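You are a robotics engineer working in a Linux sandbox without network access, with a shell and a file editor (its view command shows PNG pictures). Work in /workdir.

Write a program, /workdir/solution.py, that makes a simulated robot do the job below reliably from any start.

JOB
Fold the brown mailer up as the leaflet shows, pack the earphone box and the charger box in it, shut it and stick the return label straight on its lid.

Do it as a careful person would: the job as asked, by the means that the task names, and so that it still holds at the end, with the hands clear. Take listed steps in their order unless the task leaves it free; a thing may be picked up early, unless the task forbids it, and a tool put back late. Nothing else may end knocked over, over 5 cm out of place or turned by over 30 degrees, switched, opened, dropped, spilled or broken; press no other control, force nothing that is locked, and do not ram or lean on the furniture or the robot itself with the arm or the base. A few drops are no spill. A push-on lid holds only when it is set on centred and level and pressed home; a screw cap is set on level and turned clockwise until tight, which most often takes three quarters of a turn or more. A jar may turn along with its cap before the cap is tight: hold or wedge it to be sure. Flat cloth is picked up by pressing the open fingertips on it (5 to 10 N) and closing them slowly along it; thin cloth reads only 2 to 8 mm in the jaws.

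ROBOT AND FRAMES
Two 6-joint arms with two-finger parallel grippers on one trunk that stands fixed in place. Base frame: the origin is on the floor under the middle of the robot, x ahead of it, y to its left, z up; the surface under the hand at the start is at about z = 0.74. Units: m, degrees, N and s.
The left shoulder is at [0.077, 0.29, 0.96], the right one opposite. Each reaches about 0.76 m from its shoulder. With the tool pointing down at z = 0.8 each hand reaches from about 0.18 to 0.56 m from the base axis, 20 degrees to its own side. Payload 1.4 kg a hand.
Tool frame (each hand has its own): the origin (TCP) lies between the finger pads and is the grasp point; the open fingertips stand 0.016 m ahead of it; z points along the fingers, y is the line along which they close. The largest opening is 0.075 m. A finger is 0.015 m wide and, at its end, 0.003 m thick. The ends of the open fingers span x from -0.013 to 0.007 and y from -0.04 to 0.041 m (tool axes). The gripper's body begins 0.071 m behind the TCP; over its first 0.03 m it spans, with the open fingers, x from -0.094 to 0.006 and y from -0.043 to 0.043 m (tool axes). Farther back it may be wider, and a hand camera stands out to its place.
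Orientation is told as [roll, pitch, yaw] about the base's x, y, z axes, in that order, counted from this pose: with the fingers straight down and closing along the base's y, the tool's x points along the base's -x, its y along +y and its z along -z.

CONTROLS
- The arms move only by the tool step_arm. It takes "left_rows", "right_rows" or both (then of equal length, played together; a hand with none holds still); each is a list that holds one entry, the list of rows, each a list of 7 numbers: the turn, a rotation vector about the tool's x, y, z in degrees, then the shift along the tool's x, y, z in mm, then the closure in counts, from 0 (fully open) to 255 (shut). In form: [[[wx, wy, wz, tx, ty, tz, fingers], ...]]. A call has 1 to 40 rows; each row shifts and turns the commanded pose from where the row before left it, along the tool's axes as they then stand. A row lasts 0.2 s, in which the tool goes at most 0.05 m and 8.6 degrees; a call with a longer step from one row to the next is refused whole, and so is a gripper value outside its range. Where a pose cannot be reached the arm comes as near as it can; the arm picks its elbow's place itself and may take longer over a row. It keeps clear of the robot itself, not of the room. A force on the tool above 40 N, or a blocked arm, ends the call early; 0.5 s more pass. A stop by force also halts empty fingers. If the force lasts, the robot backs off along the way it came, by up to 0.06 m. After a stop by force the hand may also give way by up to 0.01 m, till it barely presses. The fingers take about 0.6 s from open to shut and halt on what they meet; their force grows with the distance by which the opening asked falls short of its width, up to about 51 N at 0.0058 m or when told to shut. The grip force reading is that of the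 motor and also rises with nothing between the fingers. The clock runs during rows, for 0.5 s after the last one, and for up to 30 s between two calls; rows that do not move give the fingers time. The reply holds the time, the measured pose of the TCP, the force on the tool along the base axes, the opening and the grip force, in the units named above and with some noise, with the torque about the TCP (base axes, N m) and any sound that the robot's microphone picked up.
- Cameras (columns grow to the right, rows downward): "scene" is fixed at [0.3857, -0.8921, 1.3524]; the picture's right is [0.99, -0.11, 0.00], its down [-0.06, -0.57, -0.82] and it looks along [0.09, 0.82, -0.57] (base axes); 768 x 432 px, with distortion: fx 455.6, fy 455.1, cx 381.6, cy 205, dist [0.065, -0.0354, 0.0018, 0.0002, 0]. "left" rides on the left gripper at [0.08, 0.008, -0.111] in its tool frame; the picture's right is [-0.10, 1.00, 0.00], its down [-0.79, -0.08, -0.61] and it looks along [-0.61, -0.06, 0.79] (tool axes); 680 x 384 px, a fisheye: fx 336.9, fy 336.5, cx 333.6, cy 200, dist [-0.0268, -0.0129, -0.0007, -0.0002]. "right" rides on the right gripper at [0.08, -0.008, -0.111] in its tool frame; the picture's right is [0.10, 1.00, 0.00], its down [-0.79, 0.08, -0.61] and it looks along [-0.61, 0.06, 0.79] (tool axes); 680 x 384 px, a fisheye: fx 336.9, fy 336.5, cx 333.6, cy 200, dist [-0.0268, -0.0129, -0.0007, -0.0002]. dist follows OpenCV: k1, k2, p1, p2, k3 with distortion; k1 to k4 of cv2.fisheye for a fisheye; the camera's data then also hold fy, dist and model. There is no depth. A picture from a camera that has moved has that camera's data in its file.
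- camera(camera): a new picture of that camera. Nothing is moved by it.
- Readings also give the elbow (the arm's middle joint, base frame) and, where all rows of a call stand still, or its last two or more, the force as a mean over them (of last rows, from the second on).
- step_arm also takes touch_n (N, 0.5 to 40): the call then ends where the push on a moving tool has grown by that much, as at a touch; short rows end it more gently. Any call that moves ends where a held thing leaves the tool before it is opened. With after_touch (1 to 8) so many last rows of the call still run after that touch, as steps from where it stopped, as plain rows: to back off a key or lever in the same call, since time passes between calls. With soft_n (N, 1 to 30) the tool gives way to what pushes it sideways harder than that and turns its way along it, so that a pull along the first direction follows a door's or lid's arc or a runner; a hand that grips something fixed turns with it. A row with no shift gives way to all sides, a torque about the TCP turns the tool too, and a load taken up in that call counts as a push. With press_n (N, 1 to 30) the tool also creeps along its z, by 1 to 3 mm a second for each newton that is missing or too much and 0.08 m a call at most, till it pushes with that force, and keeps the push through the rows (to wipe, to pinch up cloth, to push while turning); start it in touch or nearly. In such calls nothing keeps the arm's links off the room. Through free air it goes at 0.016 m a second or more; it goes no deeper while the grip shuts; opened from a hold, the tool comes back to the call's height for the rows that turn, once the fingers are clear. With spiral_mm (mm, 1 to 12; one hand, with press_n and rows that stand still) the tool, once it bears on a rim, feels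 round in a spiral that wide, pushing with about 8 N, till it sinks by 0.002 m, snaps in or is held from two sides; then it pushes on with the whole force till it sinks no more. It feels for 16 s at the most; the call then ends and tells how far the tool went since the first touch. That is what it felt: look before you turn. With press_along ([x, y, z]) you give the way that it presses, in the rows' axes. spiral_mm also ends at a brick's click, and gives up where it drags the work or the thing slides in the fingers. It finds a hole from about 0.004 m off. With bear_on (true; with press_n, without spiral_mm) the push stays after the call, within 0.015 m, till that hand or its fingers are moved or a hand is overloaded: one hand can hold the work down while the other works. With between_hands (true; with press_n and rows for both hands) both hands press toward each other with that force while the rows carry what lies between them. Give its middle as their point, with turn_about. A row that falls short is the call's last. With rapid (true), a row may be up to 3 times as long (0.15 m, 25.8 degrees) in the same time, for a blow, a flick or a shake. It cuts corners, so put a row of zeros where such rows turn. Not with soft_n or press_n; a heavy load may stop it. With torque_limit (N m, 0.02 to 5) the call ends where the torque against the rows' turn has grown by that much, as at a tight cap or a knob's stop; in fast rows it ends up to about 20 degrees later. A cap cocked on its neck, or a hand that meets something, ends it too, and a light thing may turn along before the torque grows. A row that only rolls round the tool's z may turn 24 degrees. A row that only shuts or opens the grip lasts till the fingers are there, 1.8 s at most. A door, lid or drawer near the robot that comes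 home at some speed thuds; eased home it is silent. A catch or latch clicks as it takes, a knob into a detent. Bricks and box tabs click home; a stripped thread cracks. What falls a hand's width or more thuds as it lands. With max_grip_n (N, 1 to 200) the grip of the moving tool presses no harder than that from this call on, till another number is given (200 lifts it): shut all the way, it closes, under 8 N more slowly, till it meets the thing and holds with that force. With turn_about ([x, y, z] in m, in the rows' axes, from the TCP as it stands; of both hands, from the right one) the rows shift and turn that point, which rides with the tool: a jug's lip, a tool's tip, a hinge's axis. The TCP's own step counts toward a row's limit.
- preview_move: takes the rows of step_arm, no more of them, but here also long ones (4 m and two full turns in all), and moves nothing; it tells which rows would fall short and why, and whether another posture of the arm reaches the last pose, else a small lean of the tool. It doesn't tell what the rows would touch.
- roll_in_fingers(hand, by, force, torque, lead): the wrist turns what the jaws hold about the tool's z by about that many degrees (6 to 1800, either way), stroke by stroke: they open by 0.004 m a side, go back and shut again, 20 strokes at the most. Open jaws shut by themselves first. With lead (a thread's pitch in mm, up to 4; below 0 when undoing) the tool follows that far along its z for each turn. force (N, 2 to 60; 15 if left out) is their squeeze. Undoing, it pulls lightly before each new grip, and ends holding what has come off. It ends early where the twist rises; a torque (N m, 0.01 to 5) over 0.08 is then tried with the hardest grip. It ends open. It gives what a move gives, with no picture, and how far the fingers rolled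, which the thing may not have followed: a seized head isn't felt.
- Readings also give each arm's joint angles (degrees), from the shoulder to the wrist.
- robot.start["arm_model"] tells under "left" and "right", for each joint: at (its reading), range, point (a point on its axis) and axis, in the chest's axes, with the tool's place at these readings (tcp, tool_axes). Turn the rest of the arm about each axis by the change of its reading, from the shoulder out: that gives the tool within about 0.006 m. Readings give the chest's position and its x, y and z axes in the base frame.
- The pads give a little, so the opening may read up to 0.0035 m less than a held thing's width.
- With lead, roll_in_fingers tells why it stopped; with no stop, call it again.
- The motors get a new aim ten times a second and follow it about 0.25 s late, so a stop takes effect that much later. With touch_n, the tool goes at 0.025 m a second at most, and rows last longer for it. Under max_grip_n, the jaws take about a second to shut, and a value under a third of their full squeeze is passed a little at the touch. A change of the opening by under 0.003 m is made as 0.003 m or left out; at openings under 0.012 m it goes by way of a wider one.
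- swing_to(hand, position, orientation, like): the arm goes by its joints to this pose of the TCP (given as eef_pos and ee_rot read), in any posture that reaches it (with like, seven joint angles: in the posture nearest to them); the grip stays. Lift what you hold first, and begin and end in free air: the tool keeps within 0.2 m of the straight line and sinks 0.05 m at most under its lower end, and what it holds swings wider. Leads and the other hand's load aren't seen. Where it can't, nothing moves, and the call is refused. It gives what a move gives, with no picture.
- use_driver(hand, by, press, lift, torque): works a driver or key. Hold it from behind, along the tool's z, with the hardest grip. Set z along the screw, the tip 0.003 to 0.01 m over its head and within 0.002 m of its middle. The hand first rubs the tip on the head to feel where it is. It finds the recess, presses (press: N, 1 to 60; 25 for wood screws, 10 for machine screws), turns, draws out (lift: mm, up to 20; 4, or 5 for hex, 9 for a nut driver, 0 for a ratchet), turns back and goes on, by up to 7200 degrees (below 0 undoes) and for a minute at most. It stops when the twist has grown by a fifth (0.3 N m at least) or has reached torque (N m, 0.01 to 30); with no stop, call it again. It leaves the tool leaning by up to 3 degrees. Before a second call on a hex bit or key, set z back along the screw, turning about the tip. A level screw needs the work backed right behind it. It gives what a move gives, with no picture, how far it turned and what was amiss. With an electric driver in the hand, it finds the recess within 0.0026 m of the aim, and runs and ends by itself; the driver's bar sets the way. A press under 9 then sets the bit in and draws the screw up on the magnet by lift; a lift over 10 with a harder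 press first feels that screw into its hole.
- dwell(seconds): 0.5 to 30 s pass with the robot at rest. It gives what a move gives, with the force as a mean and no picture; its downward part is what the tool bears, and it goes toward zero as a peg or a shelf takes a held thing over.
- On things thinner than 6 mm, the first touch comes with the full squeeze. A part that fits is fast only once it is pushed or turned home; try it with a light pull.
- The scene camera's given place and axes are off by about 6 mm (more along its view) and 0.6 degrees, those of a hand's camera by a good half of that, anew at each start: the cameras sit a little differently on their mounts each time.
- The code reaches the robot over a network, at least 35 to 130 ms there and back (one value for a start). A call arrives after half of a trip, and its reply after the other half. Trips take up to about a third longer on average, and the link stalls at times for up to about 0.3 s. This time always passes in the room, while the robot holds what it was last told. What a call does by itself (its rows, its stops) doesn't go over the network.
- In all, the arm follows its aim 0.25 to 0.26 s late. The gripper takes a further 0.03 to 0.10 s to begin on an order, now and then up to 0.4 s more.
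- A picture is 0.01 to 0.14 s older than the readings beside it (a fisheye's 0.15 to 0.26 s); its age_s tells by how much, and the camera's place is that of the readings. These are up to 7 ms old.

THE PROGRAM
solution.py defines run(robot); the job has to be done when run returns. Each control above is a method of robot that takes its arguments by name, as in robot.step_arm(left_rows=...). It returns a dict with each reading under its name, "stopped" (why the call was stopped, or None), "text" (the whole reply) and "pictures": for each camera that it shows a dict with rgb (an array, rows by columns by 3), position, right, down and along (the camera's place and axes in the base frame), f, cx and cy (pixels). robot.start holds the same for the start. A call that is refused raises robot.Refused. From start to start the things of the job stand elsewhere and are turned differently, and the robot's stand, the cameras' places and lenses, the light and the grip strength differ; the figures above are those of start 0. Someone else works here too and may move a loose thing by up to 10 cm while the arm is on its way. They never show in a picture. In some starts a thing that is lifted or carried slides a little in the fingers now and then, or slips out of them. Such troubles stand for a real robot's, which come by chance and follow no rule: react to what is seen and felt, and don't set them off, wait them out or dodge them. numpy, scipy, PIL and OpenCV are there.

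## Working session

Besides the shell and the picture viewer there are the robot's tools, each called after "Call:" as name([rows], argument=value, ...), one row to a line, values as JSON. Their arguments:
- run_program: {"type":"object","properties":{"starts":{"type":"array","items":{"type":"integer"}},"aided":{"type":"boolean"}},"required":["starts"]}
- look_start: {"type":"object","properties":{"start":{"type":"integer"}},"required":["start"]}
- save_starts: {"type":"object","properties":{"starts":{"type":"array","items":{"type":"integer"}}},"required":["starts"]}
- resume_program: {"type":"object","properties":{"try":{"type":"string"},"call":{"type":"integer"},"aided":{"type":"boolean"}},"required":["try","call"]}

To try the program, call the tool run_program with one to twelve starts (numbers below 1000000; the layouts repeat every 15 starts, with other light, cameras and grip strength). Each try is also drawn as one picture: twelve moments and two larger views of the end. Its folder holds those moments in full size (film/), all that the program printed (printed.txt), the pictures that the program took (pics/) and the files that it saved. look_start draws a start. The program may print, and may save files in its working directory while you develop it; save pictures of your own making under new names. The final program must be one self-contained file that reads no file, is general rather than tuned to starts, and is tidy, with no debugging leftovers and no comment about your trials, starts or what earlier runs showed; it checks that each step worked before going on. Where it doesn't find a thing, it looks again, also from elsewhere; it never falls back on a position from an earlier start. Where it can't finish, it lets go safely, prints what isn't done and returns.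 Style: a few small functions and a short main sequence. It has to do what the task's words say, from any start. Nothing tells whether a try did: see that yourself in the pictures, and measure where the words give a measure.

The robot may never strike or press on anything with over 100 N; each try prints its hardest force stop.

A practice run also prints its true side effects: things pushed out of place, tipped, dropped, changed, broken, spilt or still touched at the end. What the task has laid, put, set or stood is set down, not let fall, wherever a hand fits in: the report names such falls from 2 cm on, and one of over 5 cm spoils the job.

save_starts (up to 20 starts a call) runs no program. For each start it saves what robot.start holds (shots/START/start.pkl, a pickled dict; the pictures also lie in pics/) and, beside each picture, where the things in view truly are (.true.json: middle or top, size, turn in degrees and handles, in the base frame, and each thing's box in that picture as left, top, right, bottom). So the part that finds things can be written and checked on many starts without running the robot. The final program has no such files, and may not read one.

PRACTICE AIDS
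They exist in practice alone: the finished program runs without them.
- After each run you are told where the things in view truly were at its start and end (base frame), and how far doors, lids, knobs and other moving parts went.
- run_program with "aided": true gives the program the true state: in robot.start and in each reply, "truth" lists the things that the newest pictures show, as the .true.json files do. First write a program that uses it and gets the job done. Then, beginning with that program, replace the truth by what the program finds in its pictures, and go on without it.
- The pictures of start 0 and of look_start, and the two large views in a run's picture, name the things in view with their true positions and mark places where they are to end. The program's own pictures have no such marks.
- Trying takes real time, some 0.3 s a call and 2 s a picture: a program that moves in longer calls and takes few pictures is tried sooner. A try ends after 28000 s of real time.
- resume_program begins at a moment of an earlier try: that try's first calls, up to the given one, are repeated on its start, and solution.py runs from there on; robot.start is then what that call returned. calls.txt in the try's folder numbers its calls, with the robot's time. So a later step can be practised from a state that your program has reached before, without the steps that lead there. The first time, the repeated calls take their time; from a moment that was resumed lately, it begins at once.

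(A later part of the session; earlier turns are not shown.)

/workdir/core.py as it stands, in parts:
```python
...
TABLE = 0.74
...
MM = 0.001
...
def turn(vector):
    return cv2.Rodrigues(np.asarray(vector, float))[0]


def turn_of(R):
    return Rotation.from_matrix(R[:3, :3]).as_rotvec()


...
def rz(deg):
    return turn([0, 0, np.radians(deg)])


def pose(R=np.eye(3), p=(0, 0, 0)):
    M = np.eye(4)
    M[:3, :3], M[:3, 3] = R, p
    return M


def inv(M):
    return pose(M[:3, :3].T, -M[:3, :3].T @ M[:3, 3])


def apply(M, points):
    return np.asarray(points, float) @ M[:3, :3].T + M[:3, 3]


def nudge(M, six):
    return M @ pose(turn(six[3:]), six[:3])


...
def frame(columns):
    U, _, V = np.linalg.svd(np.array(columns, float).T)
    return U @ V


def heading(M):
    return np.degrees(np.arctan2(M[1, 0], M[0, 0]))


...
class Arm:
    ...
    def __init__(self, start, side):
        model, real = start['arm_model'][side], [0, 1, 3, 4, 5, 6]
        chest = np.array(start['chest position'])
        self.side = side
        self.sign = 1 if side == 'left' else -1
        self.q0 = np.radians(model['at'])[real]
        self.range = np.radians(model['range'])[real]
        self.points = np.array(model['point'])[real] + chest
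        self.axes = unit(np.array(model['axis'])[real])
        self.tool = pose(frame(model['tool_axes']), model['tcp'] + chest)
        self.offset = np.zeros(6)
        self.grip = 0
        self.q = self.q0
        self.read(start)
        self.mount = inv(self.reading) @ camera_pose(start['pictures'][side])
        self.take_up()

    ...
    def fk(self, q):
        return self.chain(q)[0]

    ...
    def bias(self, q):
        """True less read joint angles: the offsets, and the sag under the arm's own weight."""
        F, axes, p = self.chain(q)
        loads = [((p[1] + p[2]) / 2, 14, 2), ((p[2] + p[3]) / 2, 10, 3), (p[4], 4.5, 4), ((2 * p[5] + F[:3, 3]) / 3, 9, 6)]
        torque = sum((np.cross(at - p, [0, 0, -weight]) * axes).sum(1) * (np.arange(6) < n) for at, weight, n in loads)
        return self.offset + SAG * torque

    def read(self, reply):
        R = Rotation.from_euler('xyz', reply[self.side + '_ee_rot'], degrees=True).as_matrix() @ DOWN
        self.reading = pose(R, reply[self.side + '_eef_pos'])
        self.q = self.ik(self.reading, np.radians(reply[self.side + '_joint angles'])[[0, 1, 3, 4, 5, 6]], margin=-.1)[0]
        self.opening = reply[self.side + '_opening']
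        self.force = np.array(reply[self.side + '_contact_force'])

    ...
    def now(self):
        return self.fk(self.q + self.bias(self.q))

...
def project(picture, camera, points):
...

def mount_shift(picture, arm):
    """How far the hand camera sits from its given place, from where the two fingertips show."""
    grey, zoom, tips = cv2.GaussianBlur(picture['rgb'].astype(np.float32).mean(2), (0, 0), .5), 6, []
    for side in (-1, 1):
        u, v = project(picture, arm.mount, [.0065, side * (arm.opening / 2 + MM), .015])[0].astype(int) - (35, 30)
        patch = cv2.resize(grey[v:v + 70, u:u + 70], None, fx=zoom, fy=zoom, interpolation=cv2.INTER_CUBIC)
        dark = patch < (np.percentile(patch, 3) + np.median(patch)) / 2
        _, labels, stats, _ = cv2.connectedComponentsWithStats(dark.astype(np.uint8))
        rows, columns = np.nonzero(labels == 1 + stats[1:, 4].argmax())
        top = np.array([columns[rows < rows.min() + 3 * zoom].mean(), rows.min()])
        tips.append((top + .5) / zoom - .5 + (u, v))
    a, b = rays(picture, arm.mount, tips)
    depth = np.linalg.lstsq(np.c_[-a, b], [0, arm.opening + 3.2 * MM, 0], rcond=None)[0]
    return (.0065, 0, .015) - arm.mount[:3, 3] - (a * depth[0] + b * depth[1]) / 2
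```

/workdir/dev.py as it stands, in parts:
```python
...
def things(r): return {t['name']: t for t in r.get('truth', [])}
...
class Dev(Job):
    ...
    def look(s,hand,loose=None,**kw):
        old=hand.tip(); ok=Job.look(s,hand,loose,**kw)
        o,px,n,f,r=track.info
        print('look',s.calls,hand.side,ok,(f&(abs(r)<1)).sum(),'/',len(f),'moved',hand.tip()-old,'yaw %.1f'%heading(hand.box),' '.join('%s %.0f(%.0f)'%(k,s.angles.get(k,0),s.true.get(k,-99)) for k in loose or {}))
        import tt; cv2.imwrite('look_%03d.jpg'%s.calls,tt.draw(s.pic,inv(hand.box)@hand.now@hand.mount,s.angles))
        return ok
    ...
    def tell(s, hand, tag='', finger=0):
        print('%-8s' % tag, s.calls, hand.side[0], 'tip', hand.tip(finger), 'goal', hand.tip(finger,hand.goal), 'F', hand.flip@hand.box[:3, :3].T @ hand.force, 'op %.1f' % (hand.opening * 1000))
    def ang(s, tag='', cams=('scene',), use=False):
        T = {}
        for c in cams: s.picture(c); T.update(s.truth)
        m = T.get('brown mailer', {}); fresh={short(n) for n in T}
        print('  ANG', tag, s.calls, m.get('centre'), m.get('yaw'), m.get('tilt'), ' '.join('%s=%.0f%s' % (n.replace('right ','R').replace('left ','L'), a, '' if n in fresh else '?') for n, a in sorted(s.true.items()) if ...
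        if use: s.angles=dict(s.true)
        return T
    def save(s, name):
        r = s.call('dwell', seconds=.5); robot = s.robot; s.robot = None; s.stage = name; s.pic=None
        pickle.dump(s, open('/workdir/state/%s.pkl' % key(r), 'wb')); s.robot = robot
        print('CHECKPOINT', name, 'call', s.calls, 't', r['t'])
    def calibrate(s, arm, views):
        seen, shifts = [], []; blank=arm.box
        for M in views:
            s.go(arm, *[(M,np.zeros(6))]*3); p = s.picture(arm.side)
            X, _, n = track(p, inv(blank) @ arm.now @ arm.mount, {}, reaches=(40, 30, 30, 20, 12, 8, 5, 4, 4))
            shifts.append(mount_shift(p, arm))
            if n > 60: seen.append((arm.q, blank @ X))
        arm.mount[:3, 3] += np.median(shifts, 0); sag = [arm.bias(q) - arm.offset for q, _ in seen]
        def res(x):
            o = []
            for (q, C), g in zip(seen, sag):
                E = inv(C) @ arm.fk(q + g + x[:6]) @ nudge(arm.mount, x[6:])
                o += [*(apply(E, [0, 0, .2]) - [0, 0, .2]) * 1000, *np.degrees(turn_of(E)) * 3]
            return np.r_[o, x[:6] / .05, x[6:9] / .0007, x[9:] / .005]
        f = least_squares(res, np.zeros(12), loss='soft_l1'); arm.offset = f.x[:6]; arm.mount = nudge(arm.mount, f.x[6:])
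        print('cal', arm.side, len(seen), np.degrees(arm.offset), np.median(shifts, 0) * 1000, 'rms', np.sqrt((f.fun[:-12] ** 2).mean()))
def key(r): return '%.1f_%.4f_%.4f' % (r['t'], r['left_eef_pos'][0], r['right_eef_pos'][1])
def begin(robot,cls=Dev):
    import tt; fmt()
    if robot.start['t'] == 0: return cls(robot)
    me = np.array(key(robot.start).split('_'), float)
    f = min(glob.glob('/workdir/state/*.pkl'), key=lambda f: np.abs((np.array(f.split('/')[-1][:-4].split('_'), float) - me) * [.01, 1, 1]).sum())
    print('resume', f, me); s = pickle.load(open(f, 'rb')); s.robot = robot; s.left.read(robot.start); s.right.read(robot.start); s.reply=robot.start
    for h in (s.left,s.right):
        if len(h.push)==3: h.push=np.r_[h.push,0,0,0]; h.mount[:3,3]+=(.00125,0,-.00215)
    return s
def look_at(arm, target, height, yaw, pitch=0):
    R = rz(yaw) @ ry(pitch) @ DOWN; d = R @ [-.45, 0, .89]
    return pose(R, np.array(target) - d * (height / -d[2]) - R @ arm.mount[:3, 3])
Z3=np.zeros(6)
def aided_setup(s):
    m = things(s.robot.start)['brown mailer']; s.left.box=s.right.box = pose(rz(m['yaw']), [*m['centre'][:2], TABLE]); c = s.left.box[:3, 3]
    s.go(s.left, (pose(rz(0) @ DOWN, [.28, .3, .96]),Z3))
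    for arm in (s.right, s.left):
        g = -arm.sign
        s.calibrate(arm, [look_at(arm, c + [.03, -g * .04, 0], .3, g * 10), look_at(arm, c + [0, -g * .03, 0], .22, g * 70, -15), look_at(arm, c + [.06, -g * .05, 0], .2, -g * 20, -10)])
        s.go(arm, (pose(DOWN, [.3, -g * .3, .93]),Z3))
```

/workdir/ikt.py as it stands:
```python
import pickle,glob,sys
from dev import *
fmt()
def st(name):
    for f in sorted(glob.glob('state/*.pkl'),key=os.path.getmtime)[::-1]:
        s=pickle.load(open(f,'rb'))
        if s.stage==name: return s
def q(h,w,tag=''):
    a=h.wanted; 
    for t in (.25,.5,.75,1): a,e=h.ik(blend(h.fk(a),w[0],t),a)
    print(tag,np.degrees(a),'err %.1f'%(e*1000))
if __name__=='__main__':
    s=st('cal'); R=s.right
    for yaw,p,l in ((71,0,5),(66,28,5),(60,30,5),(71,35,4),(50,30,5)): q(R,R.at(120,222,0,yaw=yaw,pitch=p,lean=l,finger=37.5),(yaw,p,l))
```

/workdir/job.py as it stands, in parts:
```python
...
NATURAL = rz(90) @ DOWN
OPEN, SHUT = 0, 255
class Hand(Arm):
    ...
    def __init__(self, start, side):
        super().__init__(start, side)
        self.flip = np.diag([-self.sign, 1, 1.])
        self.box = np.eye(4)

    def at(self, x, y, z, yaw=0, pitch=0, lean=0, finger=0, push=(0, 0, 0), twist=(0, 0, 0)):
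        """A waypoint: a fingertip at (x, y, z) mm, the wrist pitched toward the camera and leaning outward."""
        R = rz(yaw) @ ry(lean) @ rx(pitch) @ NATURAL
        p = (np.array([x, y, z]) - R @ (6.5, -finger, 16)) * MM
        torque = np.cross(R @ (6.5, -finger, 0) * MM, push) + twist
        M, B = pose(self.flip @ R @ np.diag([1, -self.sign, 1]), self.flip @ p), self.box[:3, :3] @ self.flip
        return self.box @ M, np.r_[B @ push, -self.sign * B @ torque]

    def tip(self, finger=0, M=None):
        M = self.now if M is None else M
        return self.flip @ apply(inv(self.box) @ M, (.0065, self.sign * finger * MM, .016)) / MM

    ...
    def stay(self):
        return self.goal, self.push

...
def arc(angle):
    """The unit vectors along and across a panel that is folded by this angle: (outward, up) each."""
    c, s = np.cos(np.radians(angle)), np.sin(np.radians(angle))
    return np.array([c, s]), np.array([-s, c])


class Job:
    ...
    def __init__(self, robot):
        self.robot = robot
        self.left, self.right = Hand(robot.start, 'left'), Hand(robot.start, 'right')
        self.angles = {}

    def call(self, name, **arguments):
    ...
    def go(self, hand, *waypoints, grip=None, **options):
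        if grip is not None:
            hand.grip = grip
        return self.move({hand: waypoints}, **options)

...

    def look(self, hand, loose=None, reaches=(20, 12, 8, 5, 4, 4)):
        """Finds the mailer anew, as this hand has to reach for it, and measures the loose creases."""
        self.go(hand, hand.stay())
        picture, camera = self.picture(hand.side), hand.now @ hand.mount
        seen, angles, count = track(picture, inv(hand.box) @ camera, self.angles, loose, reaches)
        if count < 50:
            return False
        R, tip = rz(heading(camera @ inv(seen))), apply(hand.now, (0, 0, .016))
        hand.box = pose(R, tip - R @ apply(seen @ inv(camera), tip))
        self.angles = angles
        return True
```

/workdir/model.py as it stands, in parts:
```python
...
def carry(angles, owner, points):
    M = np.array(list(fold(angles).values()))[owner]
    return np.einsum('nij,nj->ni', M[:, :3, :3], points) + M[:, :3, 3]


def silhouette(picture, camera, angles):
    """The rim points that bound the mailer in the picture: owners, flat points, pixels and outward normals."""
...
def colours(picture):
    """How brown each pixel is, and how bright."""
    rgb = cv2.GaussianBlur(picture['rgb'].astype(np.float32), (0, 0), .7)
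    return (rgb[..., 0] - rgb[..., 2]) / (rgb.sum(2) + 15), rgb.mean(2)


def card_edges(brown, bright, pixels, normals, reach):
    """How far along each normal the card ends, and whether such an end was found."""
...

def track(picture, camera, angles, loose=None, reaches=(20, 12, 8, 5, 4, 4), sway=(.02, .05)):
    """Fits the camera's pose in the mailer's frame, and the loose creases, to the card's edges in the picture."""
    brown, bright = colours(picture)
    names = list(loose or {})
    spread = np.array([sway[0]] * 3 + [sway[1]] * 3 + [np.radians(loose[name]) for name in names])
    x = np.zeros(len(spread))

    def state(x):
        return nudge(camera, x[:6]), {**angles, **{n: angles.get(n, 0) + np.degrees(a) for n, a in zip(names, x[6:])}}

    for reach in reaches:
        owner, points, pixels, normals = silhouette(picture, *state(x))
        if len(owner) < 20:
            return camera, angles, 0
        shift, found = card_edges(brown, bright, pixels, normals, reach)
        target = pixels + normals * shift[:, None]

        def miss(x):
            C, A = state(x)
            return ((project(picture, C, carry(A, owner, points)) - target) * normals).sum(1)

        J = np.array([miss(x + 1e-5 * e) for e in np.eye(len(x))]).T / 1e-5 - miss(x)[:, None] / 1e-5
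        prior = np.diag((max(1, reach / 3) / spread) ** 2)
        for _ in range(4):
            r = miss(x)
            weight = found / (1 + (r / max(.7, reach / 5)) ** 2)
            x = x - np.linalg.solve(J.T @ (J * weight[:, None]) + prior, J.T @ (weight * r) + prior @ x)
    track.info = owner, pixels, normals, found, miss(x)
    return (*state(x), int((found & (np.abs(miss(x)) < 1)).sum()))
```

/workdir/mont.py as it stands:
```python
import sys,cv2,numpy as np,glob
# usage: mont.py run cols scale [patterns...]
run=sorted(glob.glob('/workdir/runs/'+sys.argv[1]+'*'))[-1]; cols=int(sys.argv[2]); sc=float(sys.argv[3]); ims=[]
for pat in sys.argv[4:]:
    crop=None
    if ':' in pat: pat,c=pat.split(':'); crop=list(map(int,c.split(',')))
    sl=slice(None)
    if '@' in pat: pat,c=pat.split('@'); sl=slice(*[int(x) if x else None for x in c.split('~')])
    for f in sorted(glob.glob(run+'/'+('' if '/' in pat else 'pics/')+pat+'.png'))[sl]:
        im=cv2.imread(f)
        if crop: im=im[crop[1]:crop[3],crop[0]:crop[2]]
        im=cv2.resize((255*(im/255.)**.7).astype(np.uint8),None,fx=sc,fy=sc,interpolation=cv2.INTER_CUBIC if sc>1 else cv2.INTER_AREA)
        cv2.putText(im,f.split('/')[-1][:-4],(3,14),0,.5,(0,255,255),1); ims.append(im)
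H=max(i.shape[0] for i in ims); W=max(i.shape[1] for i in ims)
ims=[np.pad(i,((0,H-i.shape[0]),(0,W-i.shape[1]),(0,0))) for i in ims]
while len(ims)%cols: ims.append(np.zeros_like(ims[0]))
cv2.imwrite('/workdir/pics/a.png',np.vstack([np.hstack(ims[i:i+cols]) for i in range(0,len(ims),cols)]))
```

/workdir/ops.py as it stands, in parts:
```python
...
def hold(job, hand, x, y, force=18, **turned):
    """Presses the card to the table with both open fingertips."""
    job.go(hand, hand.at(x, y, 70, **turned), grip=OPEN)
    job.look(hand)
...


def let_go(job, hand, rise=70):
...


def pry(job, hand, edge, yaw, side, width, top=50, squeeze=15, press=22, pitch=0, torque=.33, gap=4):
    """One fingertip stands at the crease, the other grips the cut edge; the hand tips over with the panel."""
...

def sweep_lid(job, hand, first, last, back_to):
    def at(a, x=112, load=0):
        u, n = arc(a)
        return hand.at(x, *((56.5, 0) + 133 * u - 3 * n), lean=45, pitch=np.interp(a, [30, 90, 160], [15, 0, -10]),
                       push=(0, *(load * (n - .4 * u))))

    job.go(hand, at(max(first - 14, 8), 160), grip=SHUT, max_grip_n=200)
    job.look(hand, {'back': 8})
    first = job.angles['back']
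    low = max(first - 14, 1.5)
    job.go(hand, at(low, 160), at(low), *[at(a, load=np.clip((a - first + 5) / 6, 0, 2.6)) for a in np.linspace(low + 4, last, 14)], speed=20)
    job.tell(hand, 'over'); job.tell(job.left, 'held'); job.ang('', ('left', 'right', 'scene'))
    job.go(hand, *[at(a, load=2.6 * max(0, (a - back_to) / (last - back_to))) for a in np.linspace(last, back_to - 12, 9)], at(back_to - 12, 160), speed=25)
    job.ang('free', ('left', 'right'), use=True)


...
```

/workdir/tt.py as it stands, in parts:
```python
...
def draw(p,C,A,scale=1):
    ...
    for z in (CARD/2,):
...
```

Call:
resume_program(try="runs/016_start8", call=16, aided=true)

```text
start 8: the program ran to its end; ended at 104 s after 49 calls; force stops 1, the hardest at 40 N; side effects: none; picture: runs/029_start8/film.png
truly, at the start (base frame, m): brown mailer middle [0.346, -0.119, 0.741], turned -91.0 degrees; earphone box middle [0.285, 0.273, 0.749], turned 2.0 degrees; brown mailer inside top [0.35, -0.119, 0.743], turned -91.0 degrees; charger box middle [0.406, 0.283, 0.75], turned -30.0 degrees; return label middle [0.547, 0.166, 0.815], turned -59.0 degrees; brown mailer left inner wall middle [0.348, 0.081, 0.741], turned to 0.0 degrees (shut 90.0, open 0.0); brown mailer front wall middle [0.256, -0.118, 0.741], turned to 0.0 degrees (shut 90.0, open 0.0); brown mailer left wall top middle [0.348, 0.045, 0.741], turned to 0.0 degrees (shut 90.0, open 0.0); brown mailer left front ear middle [0.259, -0.003, 0.741], turned to -0.0 degrees (shut 90.0, open 0.0); brown mailer left outer wall middle [0.347, 0.008, 0.741], turned to -0.0 degrees (shut 90.0, open 0.0); brown mailer right front ear middle [0.257, -0.233, 0.741], turned to -0.0 degrees (shut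 90.0, open 0.0); label feeder middle [0.582, 0.187, 0.777], turned -59.0 degrees; brown mailer right outer wall middle [0.345, -0.246, 0.741], turned to -0.0 degrees (shut 90.0, open 0.0); brown mailer back wall middle [0.436, -0.12, 0.741], turned to -0.0 degrees (shut 90.0, open 0.0); brown mailer left back ear middle [0.436, -0.005, 0.741], turned to 0.0 degrees (shut 90.0, open 0.0); brown mailer right wall top middle [0.345, -0.283, 0.741], turned to 0.0 degrees (shut 90.0, open 0.0)
truly, at the end (base frame, m): brown mailer middle [0.266, -0.074, 0.742], turned -118.0 degrees; earphone box middle [0.285, 0.273, 0.749], turned 2.0 degrees; brown mailer inside top [0.27, -0.075, 0.743], turned -118.0 degrees; charger box middle [0.406, 0.283, 0.75], turned -30.0 degrees; return label middle [0.547, 0.166, 0.815], turned -59.0 degrees; brown mailer left wall top middle [0.344, 0.071, 0.742], turned to -0.2 degrees (shut 90.0, open 0.0); brown mailer left outer wall middle [0.327, 0.038, 0.742], turned to 0.0 degrees (shut 90.0, open 0.0); brown mailer left inner wall middle [0.361, 0.102, 0.742], turned to 0.2 degrees (shut 90.0, open 0.0); brown mailer left back ear middle [0.398, -0.014, 0.749], turned to 0.5 degrees (shut 90.0, open 0.0); brown mailer left front ear middle [0.243, 0.07, 0.742], turned to 0.5 degrees (shut 90.0, open 0.0); brown mailer tuck flap middle [0.494, -0.197, 0.783], turned to -0.0 degrees (shut 90.0, open 0.0); brown mailer right lid wing middle [0.369, -0.249, 0.776], turned to 21.5 degrees (shut 90.0, open 0.0); brown mailer lid middle [0.421, -0.157, 0.767], turned to -1.3 degrees (shut 90.0, open 0.0); brown mailer left lid wing middle [0.471, -0.063, 0.767], turned to -0.0 degrees (shut 90.0, open 0.0); brown mailer back wall middle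 [0.345, -0.116, 0.749], turned to 12.7 degrees (shut 90.0, open 0.0); brown mailer front wall middle [0.187, -0.031, 0.742], turned to 0.1 degrees (shut 90.0, open 0.0)
truly, parts that move: brown mailer left inner wall turns from 90 (shut) to 0 (open) degrees: 0 at the start, 0 to 0.8 on the way, 0.2 at the end; brown mailer front wall turns from 90 (shut) to 0 (open) degrees: 0 at the start, 0 to 0.2 on the way, 0.1 at the end; brown mailer left wall top turns from 90 (shut) to 0 (open) degrees: 0 at the start, -0.7 to 0 on the way, -0.2 at the end; brown mailer left front ear turns from 90 (shut) to 0 (open) degrees: -0 at the start, -0 to 0.5 on the way, 0.5 at the end; brown mailer left outer wall turns from 90 (shut) to 0 (open) degrees: -0 at the start, -0.1 to -0 on the way, 0 at the end; brown mailer right front ear turns from 90 (shut) to 0 (open) degrees: -0 at the start, -0 to 0.3 on the way, 0.3 at the end; brown mailer right outer wall turns from 90 (shut) to 0 (open) degrees: -0 at the start, -0 to 0.3 on the way, 0 at the end; brown mailer back wall turns from 90 (shut) to 0 (open) degrees: -0 at the start, -0 to 42.9 on the way, 12.7 at the end
resume /workdir/state/31.4_0.2986_-0.3053.pkl [31.4  0.3 -0.3]
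look 19 right True 155 / 351 moved [ 3.1 -1.7 -6.9] yaw -90.5 
look 22 right True 179 / 314 moved [ 0.6 -0.7 -0.9] yaw -90.4 
edge     23 r tip [109.9 122.8  -0.4] goal [111.  124.4  -0.3] F [0.2 0.1 6.9] op 74.8
edge     25 r tip [109.8 119.9  -1.6] goal [111.  120.    0.2] F [ 0.6 -4.6 22.7] op 63.2
edge     26 r tip [109.7 119.7  -1.4] goal [111.  118.9   0.3] F [ 0.8 -2.3 23. ] op 60.9
edge     27 r tip [112.9  96.9  37.3] goal [110.8 102.5  45.1] F [ 1.2 -1.9 22.2] op 59.8
  ANG top 28 [0.345, -0.118, 0.742] -91.0 0 back=43 Rback ear=2
  ANG set 32 [0.345, -0.118, 0.742] -91.0 0 back=14
look 36 left True 212 / 308 moved [-0.4  4.1 -3.6] yaw -91.0 
look 40 right True 55 / 141 moved [ 6.8 -3.8 -3.5] yaw -90.1 back 13(14)
over     41 r tip [115.   17.  124.5] goal [112.   27.5 129.9] F [ 0.5  2.6 -0.3] op 0.0
held     41 l tip [  3.6 -23.5  -1.3] goal [ -0. -20.   3.] F [ 2.2 -1.2 21.6] op 74.8
  ANG  44 [0.345, -0.118, 0.741] -90.0 0 back=10
  ANG free 47 [0.345, -0.118, 0.741] -90.0 0 back=10 Rwing=22
CHECKPOINT half call 49 t 82.3
look 52 left True 51 / 343 moved [  6.8  -3.4 -10.8] yaw -91.2 
look 56 right True 54 / 115 moved [ 2.1  0.9 -1.8] yaw -90.1 back 9(10)
  NOTE 57 94.7 ['stopped in row 4 (right hand): the force on the tool passed its limit at 40 N (the readings are from after the stop); the commanded pose is now the measured one']
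over     57 r tip [136.4 187.5   0.6] goal [136.4 187.5   0.6] F [-0.1  0.4 -0.8] op 0.0
held     57 l tip [181.7  -7.5 -11.1] goal [181.7  -7.5 -11.1] F [ 0.4 -0.  -0.1] op 75.1
  ANG  60 [0.345, -0.119, 0.742] -90.0 0 back=11 lid=-2 Rwing=22
  ANG free 63 [0.266, -0.074, 0.742] -118.0 0 back=13 lid=-1 Rwing=22
CHECKPOINT back call 65 t 103.8
```

```bash
cd /workdir
python - <<'E'
j=open('job.py').read()
j=j.replace("twist=(0, 0, 0)):","twist=(0, 0, 0), roll=0, spin=0):").replace("R = rz(yaw) @ ry(lean) @ rx(pitch) @ NATURAL","R = rx(roll) @ rz(yaw) @ ry(lean) @ rx(pitch) @ rz(spin) @ NATURAL")
open('job.py','w').write(j)
E
cat > t9.py <<'E'
from ikt import *
s=st('cal'); R=s.right; R.push=np.zeros(6)
for xc,yc in ((.35,-.12),(.42,-.06)):
  R.box=pose(rz(-90),[xc,yc,TABLE]); print(xc,yc)
  for a,b,lag,g in ((10,-35,0,14),(10,-25,0,14),(30,-20,10,14),(45,-5,15,14),(60,15,25,12),(75,30,35,8),(90,45,45,4),(110,45,55,0),(125,45,60,0)):
    u,n=arc(a); w=R.at(95,*((56.5,0)+135*u),roll=a,lean=90-g,pitch=-b,spin=-lag,finger=37.5)
    M=w[0]; print(a,b,'other finger n %.0f'%((R.tip(-37.5,M)[1:]-(56.5,0))@n),'cam',(apply(inv(R.box)@M,R.mount[:3,3])*1000).round(),end=' '); q(R,w)
E
python t9.py; python -c "
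from ikt import *
s=st('cal'); print(np.degrees(s.right.range))"
```

```text
0.35 -0.12
10 -35 other finger n 73 cam [149.  45.  40.]  [-11.1  62.  111.9 -71.5  26.5  62.6] err 0.0
10 -25 other finger n 73 cam [172.  57.  48.]  [-11.3  60.5 102.8 -45.7  17.9  48.4] err 0.0
30 -20 other finger n 73 cam [181.  44.  66.]  [-12.6  57.6 109.7 -70.   11.7  60. ] err 0.0
45 -5 other finger n 71 cam [205.  42.  93.]  [-12.1  47.9  92.8  26.5   6.4 -18.5] err 0.0
60 15 other finger n 65 cam [222.  38. 140.]  [ -9.2  49.4  75.   73.8  20.  -53.2] err 0.0
75 30 other finger n 58 cam [222.  15. 176.]  [ -5.7  36.8  86.1  67.9  31.6 -50.3] err 0.0
90 45 other finger n 50 cam [208. -26. 202.]  [ -0.1  19.5 104.5  52.1  45.1 -39.5] err 0.0
110 45 other finger n 43 cam [204. -91. 172.]  [ -0.4  -1.4 133.5  28.3  44.9 -35.5] err 0.0
125 45 other finger n 38 cam [ 199. -135.  131.]  [ -1.  -16.1 155.9   6.   44.5 -31.1] err 0.0
0.42 -0.06
10 -35 other finger n 73 cam [149.  45.  40.]  [ -2.3  68.6  92.8 -61.8  35.1  65.9] err 0.0
10 -25 other finger n 73 cam [172.  57.  48.]  [ -3.1  69.8  82.3 -42.8  25.5  57.3] err 0.0
30 -20 other finger n 73 cam [181.  44.  66.]  [ -3.9  65.3  90.2 -61.3  20.4  63.2] err 0.0
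45 -5 other finger n 71 cam [205.  42.  93.]  [ -3.6  55.   87.6 -20.3  11.7  26.8] err 0.0
60 15 other finger n 65 cam [222.  38. 140.]  [ -1.1  58.4  57.3  59.5  19.  -28.8] err 0.0
75 30 other finger n 58 cam [222.  15. 176.]  [  2.4  48.9  64.7  63.8  31.  -34.6] err 0.0
90 45 other finger n 50 cam [208. -26. 202.]  [  8.1  33.1  84.7  50.5  46.3 -28.2] err 0.0
110 45 other finger n 43 cam [204. -91. 172.]  [ 10.   12.6 119.1  19.8  49.1 -22.6] err 0.0
125 45 other finger n 38 cam [ 199. -135.  131.]  [ 12.2   1.7 143.3  -8.3  52.8 -17.4] err 0.0
[[-148.  173.]
 [ -88.  118.]
 [   2.  175.]
 [ -88.   88.]
 [   2.  178.]
 [-118.  118.]]
```

```bash
cd /workdir; python - <<'E'
o=open('ops.py').read()
a=o.index("def sweep_lid")
o=o[:a]+'''def sweep_lid(job, hand, last, back_to, bite=5.):
    def at(a, load=0., out=0., aside=0):
        u, n = arc(a)
        pitch = np.interp(a, [25, 90], [16, 0])
        tip = (56.5, 0) + (164 + out) * u + 20 * np.array([np.sin(np.radians(pitch)), -1]) if a < 90 else (56.5, 0) + 144 * u - out * n
        tip += np.interp(a, [40, 90], [0, 2]) * -n
        force = load * 2.3 * n - np.interp(a, [40, 90], [bite, .5]) * u * (out == 0)
        return hand.at(90 + aside, *tip, lean=np.interp(a, [60, 120], [28, 42]), pitch=pitch, push=(0, *force))

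    first = job.angles['back']
    job.go(hand, at(first, out=18, aside=45), grip=SHUT, max_grip_n=200)
    job.look(hand, {'back': 8})
    first = job.angles['back']
    job.go(hand, at(first, out=18), at(first, out=8), at(first), at(first), speed=20)
    job.tell(hand, 'bite')
    job.go(hand, *[at(a, min(1, (a - first) / (14 + .4 * first))) for a in np.arange(first + 4, last, 5)], at(last, 1), speed=20)
    job.tell(hand, 'over'); job.tell(job.left, 'held'); job.ang('', ('left', 'right', 'scene'))
    job.go(hand, *[at(a, (a - back_to) / (last - back_to), out=.1) for a in np.linspace(last, back_to, 9)], at(back_to - 5, out=15), at(back_to - 5, out=15, aside=70), speed=25)
    job.ang('free', ('left', 'right'), use=True)


def fold_back_wall(job):
    L, R = job.left, job.right
    pry(job, R, (111, 120.5), 90, 1, 64, top=52)
    assert job.angles['back'] > 4
    job.go(R, R.at(170, 100, 110), R.at(170, 220, 90, lean=28, pitch=15))
    hold(job, L, -10, -20, pitch=22, force=20)
    job.save('pried')


def raise_back_wall(job):
    sweep_lid(job, job.right, 102, 50)
    assert job.angles['back'] > 30
    let_go(job, job.left)
    job.save('half')


def finish_back_wall(job):
    L, R = job.left, job.right
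    hold(job, L, 172, 0, 25, yaw=90, pitch=35)
    sweep_lid(job, R, 160, 84, 3)
    let_go(job, L)
'''
open('ops.py','w').write(o)
E
cat > solution.py <<'E'
import sys; sys.path.insert(0,'/workdir')
from dev import *
from ops import *
def run(robot):
    s=begin(robot); L,R=s.left,s.right
    fold_back_wall(s); raise_back_wall(s); finish_back_wall(s); s.save('back')
E
```

```text
(no output)
```

Call:
resume_program(try="runs/016_start8", call=16, aided=true)

```text
start 8: the program ran to its end; ended at 112 s after 52 calls; force stops 0; side effects: none; picture: runs/030_start8/film.png
truly, at the start (base frame, m): brown mailer middle [0.346, -0.119, 0.741], turned -91.0 degrees; earphone box middle [0.285, 0.273, 0.749], turned 2.0 degrees; brown mailer inside top [0.35, -0.119, 0.743], turned -91.0 degrees; charger box middle [0.406, 0.283, 0.75], turned -30.0 degrees; return label middle [0.547, 0.166, 0.815], turned -59.0 degrees; brown mailer left inner wall middle [0.348, 0.081, 0.741], turned to 0.0 degrees (shut 90.0, open 0.0); brown mailer front wall middle [0.256, -0.118, 0.741], turned to 0.0 degrees (shut 90.0, open 0.0); brown mailer left wall top middle [0.348, 0.045, 0.741], turned to 0.0 degrees (shut 90.0, open 0.0); brown mailer left front ear middle [0.259, -0.003, 0.741], turned to -0.0 degrees (shut 90.0, open 0.0); brown mailer left outer wall middle [0.347, 0.008, 0.741], turned to -0.0 degrees (shut 90.0, open 0.0); brown mailer right front ear middle [0.257, -0.233, 0.741], turned to -0.0 degrees (shut 90.0, open 0.0); label feeder middle [0.582, 0.187, 0.777], turned -59.0 degrees; brown mailer right outer wall middle [0.345, -0.246, 0.741], turned to -0.0 degrees (shut 90.0, open 0.0); brown mailer back wall middle [0.436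, -0.12, 0.741], turned to -0.0 degrees (shut 90.0, open 0.0); brown mailer left back ear middle [0.436, -0.005, 0.741], turned to 0.0 degrees (shut 90.0, open 0.0); brown mailer right wall top middle [0.345, -0.283, 0.741], turned to 0.0 degrees (shut 90.0, open 0.0)
truly, at the end (base frame, m): brown mailer middle [0.33, -0.121, 0.741], turned -84.0 degrees; earphone box middle [0.285, 0.273, 0.749], turned 2.0 degrees; brown mailer inside top [0.334, -0.12, 0.743], turned -84.0 degrees; charger box middle [0.406, 0.283, 0.75], turned -30.0 degrees; return label middle [0.547, 0.166, 0.815], turned -59.0 degrees; brown mailer right lid wing middle [0.426, -0.218, 0.859], turned to 10.5 degrees (shut 90.0, open 0.0); brown mailer left back ear middle [0.386, 0.001, 0.772], turned to -1.0 degrees (shut 90.0, open 0.0); brown mailer left wall top middle [0.313, 0.043, 0.742], turned to -0.8 degrees (shut 90.0, open 0.0); brown mailer left inner wall middle [0.309, 0.079, 0.742], turned to 0.9 degrees (shut 90.0, open 0.0); brown mailer left lid wing middle [0.411, -0.005, 0.858], turned to -5.2 degrees (shut 90.0, open 0.0); brown mailer left outer wall middle [0.317, 0.006, 0.742], turned to 0.1 degrees (shut 90.0, open 0.0); brown mailer right back ear middle [0.409, -0.228, 0.772], turned to -1.0 degrees (shut 90.0, open 0.0); brown mailer left front ear middle [0.23, -0.015, 0.742], turned to 0.0 degrees (shut 90.0, open 0.0); brown mailer tuck flap middle [0.436, -0.11, 0.941], turned to 0.1 degrees (shut 90.0, open 0.0); brown mailer lid middle [0.419, -0.111, 0.858], turned to 8.5 degrees (shut 90.0, open 0.0); brown mailer back wall middle [0.397, -0.114, 0.773], turned to 70.1 degrees (shut 90.0, open 0.0)
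truly, parts that move: brown mailer left inner wall turns from 90 (shut) to 0 (open) degrees: 0 at the start, 0 to 1.2 on the way, 0.9 at the end; brown mailer front wall turns from 90 (shut) to 0 (open) degrees: 0 at the start, 0 to 0 on the way, 0 at the end; brown mailer left wall top turns from 90 (shut) to 0 (open) degrees: 0 at the start, -1.1 to 0 on the way, -0.8 at the end; brown mailer left front ear turns from 90 (shut) to 0 (open) degrees: -0 at the start, -0 to -0 on the way, 0 at the end; brown mailer left outer wall turns from 90 (shut) to 0 (open) degrees: -0 at the start, -0 to 0.1 on the way, 0.1 at the end; brown mailer right front ear turns from 90 (shut) to 0 (open) degrees: -0 at the start, -0 to 0.9 on the way, 0.9 at the end; brown mailer right outer wall turns from 90 (shut) to 0 (open) degrees: -0 at the start, -0 to 0.5 on the way, 0 at the end; brown mailer back wall turns from 90 (shut) to 0 (open) degrees: -0 at the start, -0 to 128.5 on the way, 70.1 at the end
resume /workdir/state/31.4_0.2986_-0.3053.pkl [31.4  0.3 -0.3]
look 19 right True 158 / 349 moved [ 3.  -1.5 -6.7] yaw -90.4 
look 22 right True 180 / 312 moved [ 0.9 -1.  -1.2] yaw -90.5 
edge     23 r tip [110.6 121.4  -0.4] goal [111.  124.4  -0.3] F [ 0.  -3.3  6.7] op 74.8
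edge     25 r tip [109.6 118.   -1.4] goal [111.  120.    0.2] F [ 0.8 -6.1 21.5] op 63.2
edge     26 r tip [110.1 117.5  -1.4] goal [111.  117.8   0.3] F [ 0.3 -2.8 22.6] op 58.8
edge     27 r tip [113.8  91.9  40.9] goal [110.8  98.3  48.4] F [ 2.  -4.9 24.1] op 58.5
  ANG top 28 [0.344, -0.117, 0.742] -92.0 0 back=48 Rback ear=-5
  ANG set 32 [0.344, -0.118, 0.757] -90.0 15 back=15
look 36 left True 54 / 309 moved [ 9.3 -5.4 -4.8] yaw -88.0 
CHECKPOINT pried call 38 t 70.3
look 41 right True 58 / 113 moved [ 7.5  0.3 -4.6] yaw -89.7 back 14(15)
bite     42 r tip [ 89.8 219.   17.9] goal [ 90.  221.2  19.5] F [-0.1  6.3  1. ] op 0.0
over     43 r tip [ 91.9  52.5 139.6] goal [ 90.   28.6 141.4] F [-0.3  8.4  0.5] op 0.0
held     43 l tip [ -6.3 -24.4  -3.3] goal [-10. -20.   3.] F [ 1.9 -1.3 20.9] op 74.8
  ANG  46 [0.342, -0.118, 0.741] -90.0 0 back=82 lid=14 Rwing=6
  ANG free 49 [0.342, -0.118, 0.741] -90.0 0 back=36 lid=14? Rwing=1
CHECKPOINT half call 51 t 85.6
look 54 left True 178 / 340 moved [-10.    3.9   5.5] yaw -90.3 
look 58 right False 17 / 125 moved [-0.1  0.   0.1] yaw -89.7 back 36(35)
bite     59 r tip [ 90.3 194.   74. ] goal [ 90.  194.3  75.7] F [0.7 4.8 1.1] op 0.0
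over     60 r tip [ 93.5 -52.9  49.8] goal [ 90.  -78.1  51.1] F [0.9 3.5 3.3] op 0.0
held     60 l tip [179.4  -8.5  -4.5] goal [172.   0.   3.] F [ 2.5 -0.1 25.5] op 75.1
  ANG  63 [0.341, -0.119, 0.742] -91.0 0 back=35? Lback ear=-6 Linner=1 Lwing=-6 lid=24 Rback ear=-6 Rwing=22
  ANG free 66 [0.34, -0.119, 0.742] -91.0 0 back=128 Linner=1 Ltop=-1 Lwing=-4 lid=12 Rwing=10
CHECKPOINT back call 68 t 111.5
```

```bash
cd /workdir; ls runs/030_start8/pics | grep png | tr '\n' ' '; python mont.py 030 3 .75 '0*@7~10' '0*@14~20'
```

```text
026_right.png 029_right.png 037_right.png 042_right.png 047_left.png 053_right.png 057_left.png 058_right.png 059_scene.png 061_left.png 062_right.png 069_left.png 074_right.png 078_left.png 079_right.png 080_scene.png 082_left.png 083_right.png 
```

View /workdir/pics/a.png

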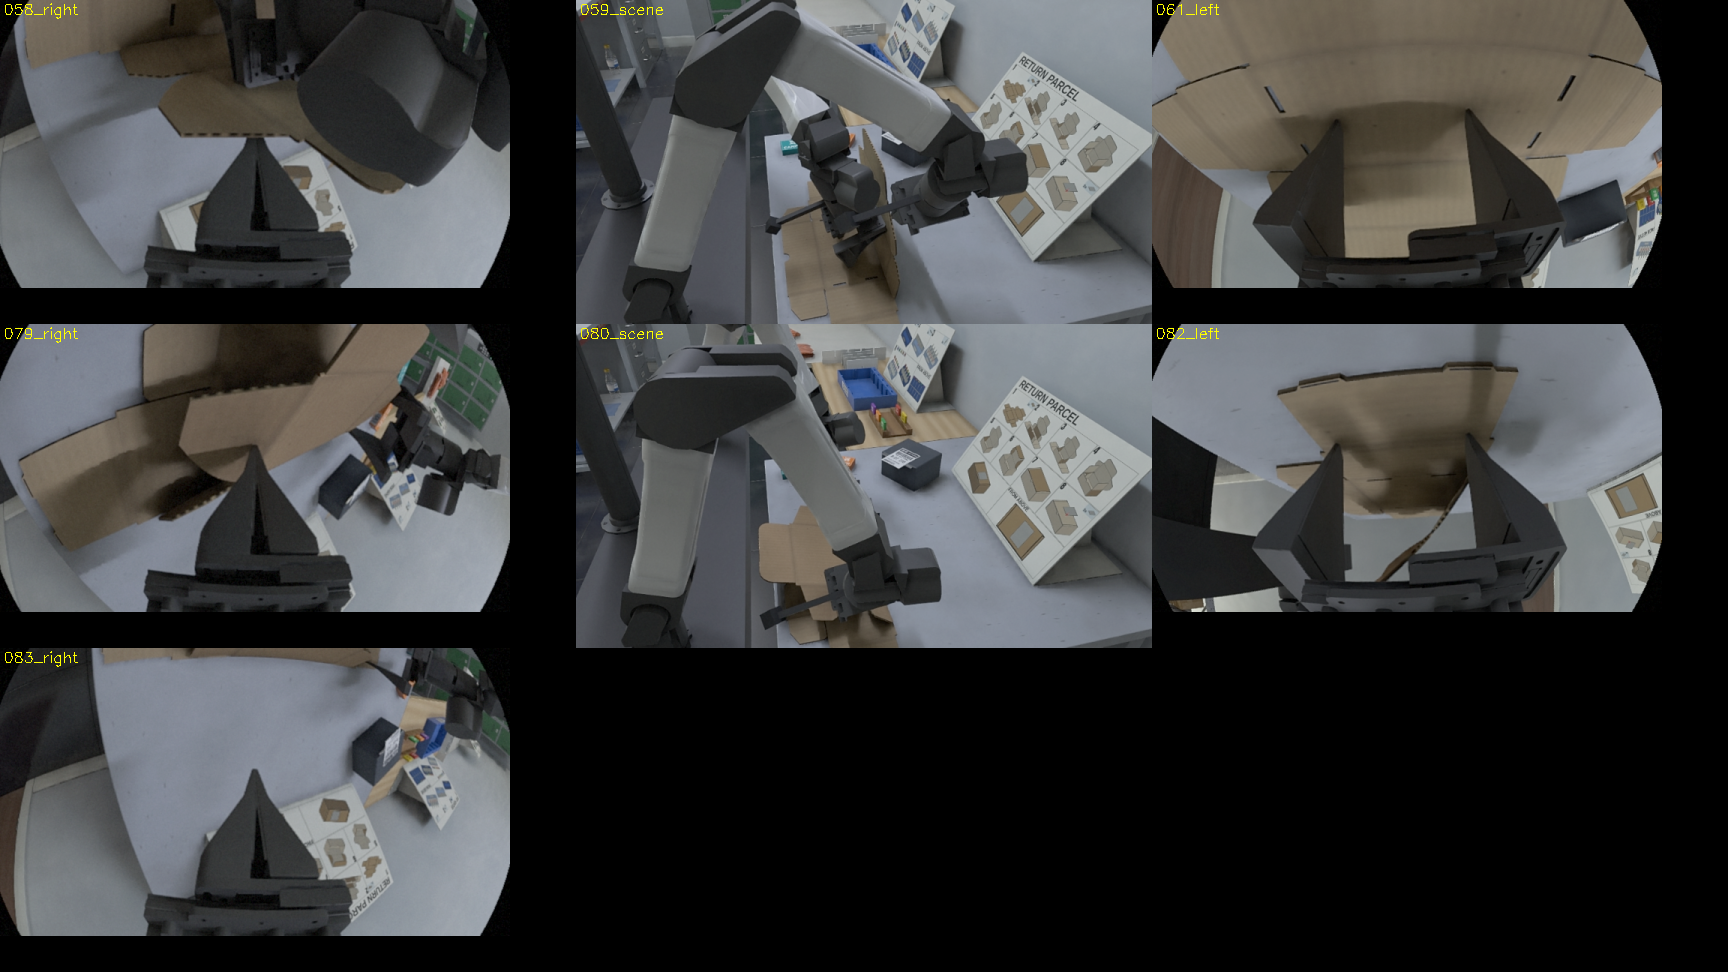

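```bash
cd /workdir
python - <<'E'
m=open('model.py').read()
a=m.index("def track(")
m=m[:a]+'''def track(picture, camera, angles, loose, sway, slide, reaches):
    """Fits the card's edges in the picture, given the camera's pose in the mailer's frame.

    The camera may be off by sway (mm, degrees), the mailer may have slid on the table by slide (mm, degrees)
    and the loose creases may be off by so many degrees. Gives the camera's pose, the mailer's slide,
    the creases' angles, and the number of edge points that fit."""
    brown, bright = colours(picture)
    spread = np.r_[[sway[0] * MM] * 3, [np.radians(sway[1])] * 3, [slide[0] * MM] * 2, np.radians([slide[1], *loose.values()])]
    x, count = np.zeros(len(spread)), 0

    def state(x):
        slid = pose(turn((0, 0, x[8])), (x[6], x[7], 0))
        turned = {name: angles.get(name, 0) + np.degrees(a) for name, a in zip(loose, x[9:])}
        return inv(slid) @ nudge(camera, x[:6]), slid, {**angles, **turned}

    for reach in reaches:
        owner, points, pixels, normals = silhouette(picture, *state(x)[::2])
        if len(owner) < 20:
            break
        shift, found = card_edges(brown, bright, pixels, normals, reach)
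        target = pixels + normals * shift[:, None]

        def miss(x):
            C, _, A = state(x)
            return ((project(picture, C, carry(A, owner, points)) - target) * normals).sum(1)

        J = (np.array([miss(x + 1e-5 * e) for e in np.eye(len(x))]) - miss(x)).T / 1e-5
        prior = np.diag((max(1.5, reach / 2) / spread) ** 2)
        for _ in range(4):
            r = miss(x)
            weight = found / (1 + (r / max(.7, reach / 5)) ** 2)
            x = x - np.linalg.solve(J.T @ (J * weight[:, None]) + prior, J.T @ (weight * r) + prior @ x)
        count = int((found & (np.abs(miss(x)) < 1)).sum())
        track.info = owner, pixels, normals, found, miss(x)
    return (*state(x), count)
'''
open('model.py','w').write(m)
j=open('job.py').read()
a=j.index("    def look(self")
j=j[:a]+'''    def view(self, hand):
        self.go(hand, hand.stay())
        return self.picture(hand.side), hand.now @ hand.mount

    def place(self, box):
        """Takes the mailer to lie there, and carries over what each hand had found of its own error."""
        for hand in (self.left, self.right):
            hand.box = box @ inv(self.box) @ hand.box
        self.box = box

    def look(self, hand, loose=None, slide=(2, 1), reaches=(16, 10, 6, 4, 4)):
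        """Finds the mailer anew, as this hand has to reach for it, and measures the loose creases."""
        picture, camera = self.view(hand)
        seen, slid, angles, count = track(picture, inv(self.box) @ camera, self.angles, loose or {}, (3, .8), slide, reaches)
        if count < 40:
            return False
        self.place(self.box @ slid)
        R, tip = self.box[:3, :3], apply(hand.now, (0, 0, .016))
        hand.box = pose(R, tip - R @ apply(seen @ inv(camera), tip))
        self.angles = angles
        return True

    def sight(self, hand):
        """Notes where the hand's camera is over the flat blank, for the calibration."""
        picture, camera = self.view(hand)
        seen, _, _, count = track(picture, inv(self.box) @ camera, {}, {}, (20, 4), (1, 1), (40, 30, 30, 20, 12, 8, 5, 4, 4))
        hand.shifts.append(mount_shift(picture, hand))
        if count > 80:
            self.sightings.append((hand, hand.q + hand.bias(hand.q) - hand.offset, seen))
        return count

    def calibrate(self):
        """Fits both arms' joint offsets, their cameras' mounts and the blank's place to the sightings."""
        hands = (self.left, self.right)
        mounts = [pose(p=np.median(hand.shifts or [(0, 0, 0)], 0)) @ hand.given_mount for hand in hands]

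        def miss(x):
            box, out = nudge(self.box, (x[24], x[25], 0, 0, 0, x[26])), []
            for hand, q, seen in self.sightings:
                i = hands.index(hand)
                E = inv(box @ seen) @ hand.fk(q + x[12 * i:12 * i + 6]) @ nudge(mounts[i], x[12 * i + 6:12 * i + 12])
                out += [*(apply(E, (0, 0, .15)) - (0, 0, .15)) / MM, *np.degrees(turn_of(E)) * 3]
            return np.r_[out, x / np.r_[([.04] * 6 + [.0005] * 3 + [.005] * 3) * 2, .01, .01, .02]]

        fit = least_squares(miss, np.r_[self.left.offset, np.zeros(6), self.right.offset, np.zeros(9)], loss='soft_l1', f_scale=2, x_scale=.01, ftol=1e-3)
        for i, hand in enumerate(hands):
            hand.offset, hand.mount = fit.x[12 * i:12 * i + 6], nudge(mounts[i], fit.x[12 * i + 6:12 * i + 12])
        self.box = self.left.box = self.right.box = nudge(self.box, (fit.x[24], fit.x[25], 0, 0, 0, fit.x[26]))
        return fit.fun[:-27].reshape(-1, 6)
'''
j=j.replace("        self.angles = {}\n","        self.angles, self.sightings, self.box = {}, [], np.eye(4)\n")
j=j.replace("        self.box = np.eye(4)\n\n    def at","        self.box, self.shifts = np.eye(4), []\n\n    def at")
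open('job.py','w').write(j)
c=open('core.py').read()
c=c.replace("self.mount = inv(self.reading)","self.mount = self.given_mount = inv(self.reading)")
a=c.index("def mount_shift"); c=c[:a]+c[a:].replace("arm.mount","arm.given_mount")
open('core.py','w').write(c)
d=open('dev.py').read()
a=d.index("    def calibrate"); b=d.index("def key(r)")
d=d[:a]+d[b:]
a=d.index("def look_at")
d=d[:a]+'''Z3=np.zeros(6)
VIEWS=[(60,0,170,0,0,0),(0,0,70,0,25,0),(110,60,60,0,0,-30),(150,0,60,0,0,35),(130,160,80,0,15,30),(100,90,55,90,0,0),(50,-30,55,90,0,25),(150,0,60,90,35,0),(120,0,140,45,0,0)]
def aided_setup(s):
    m = things(s.robot.start)['brown mailer']; s.place(pose(rz(m['yaw']), [*m['centre'][:2], TABLE])); L,R=s.left,s.right
    for h,o in ((R,L),(L,R)):
        s.go(o,o.at(290,0,170))
        for i,v in enumerate(VIEWS):
            s.go(h,h.at(*v),speed=40,spin=8); n=s.sight(h); print(n,end=' ')
            if i==0: s.calibrate()
    t=time.time(); r=s.calibrate(); print(time.time()-t,'\\n',r); print(s.box[:2,3]*1000,heading(s.box))
    for h in (L,R): print(np.degrees(h.offset),np.array(h.shifts).T*1000)
'''
a=d.index("    for h in (s.left,s.right):\n        if len(h.push)"); b=d.index("    return s\n",a)
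d=d[:a]+d[b:]
d=d.replace("import tt; cv2.imwrite('look_%03d.jpg'%s.calls,tt.draw(s.pic,inv(hand.box)@hand.now@hand.mount,s.angles))","import tt; cv2.imwrite('look_%03d.jpg'%s.calls,tt.draw(s.pic,inv(hand.box)@hand.now@hand.mount,s.angles))")
d=d.replace("'yaw %.1f'%heading(hand.box),","'box',s.box[:2,3]*1000,'%.1f'%heading(s.box),")
open('dev.py','w').write(d)
E
rm state/*; cat > solution.py <<'E'
import sys; sys.path.insert(0,'/workdir')
from dev import *
from ops import *
def run(robot):
    s=begin(robot); aided_setup(s); s.save('cal')
E
```

```text
(no output)
```

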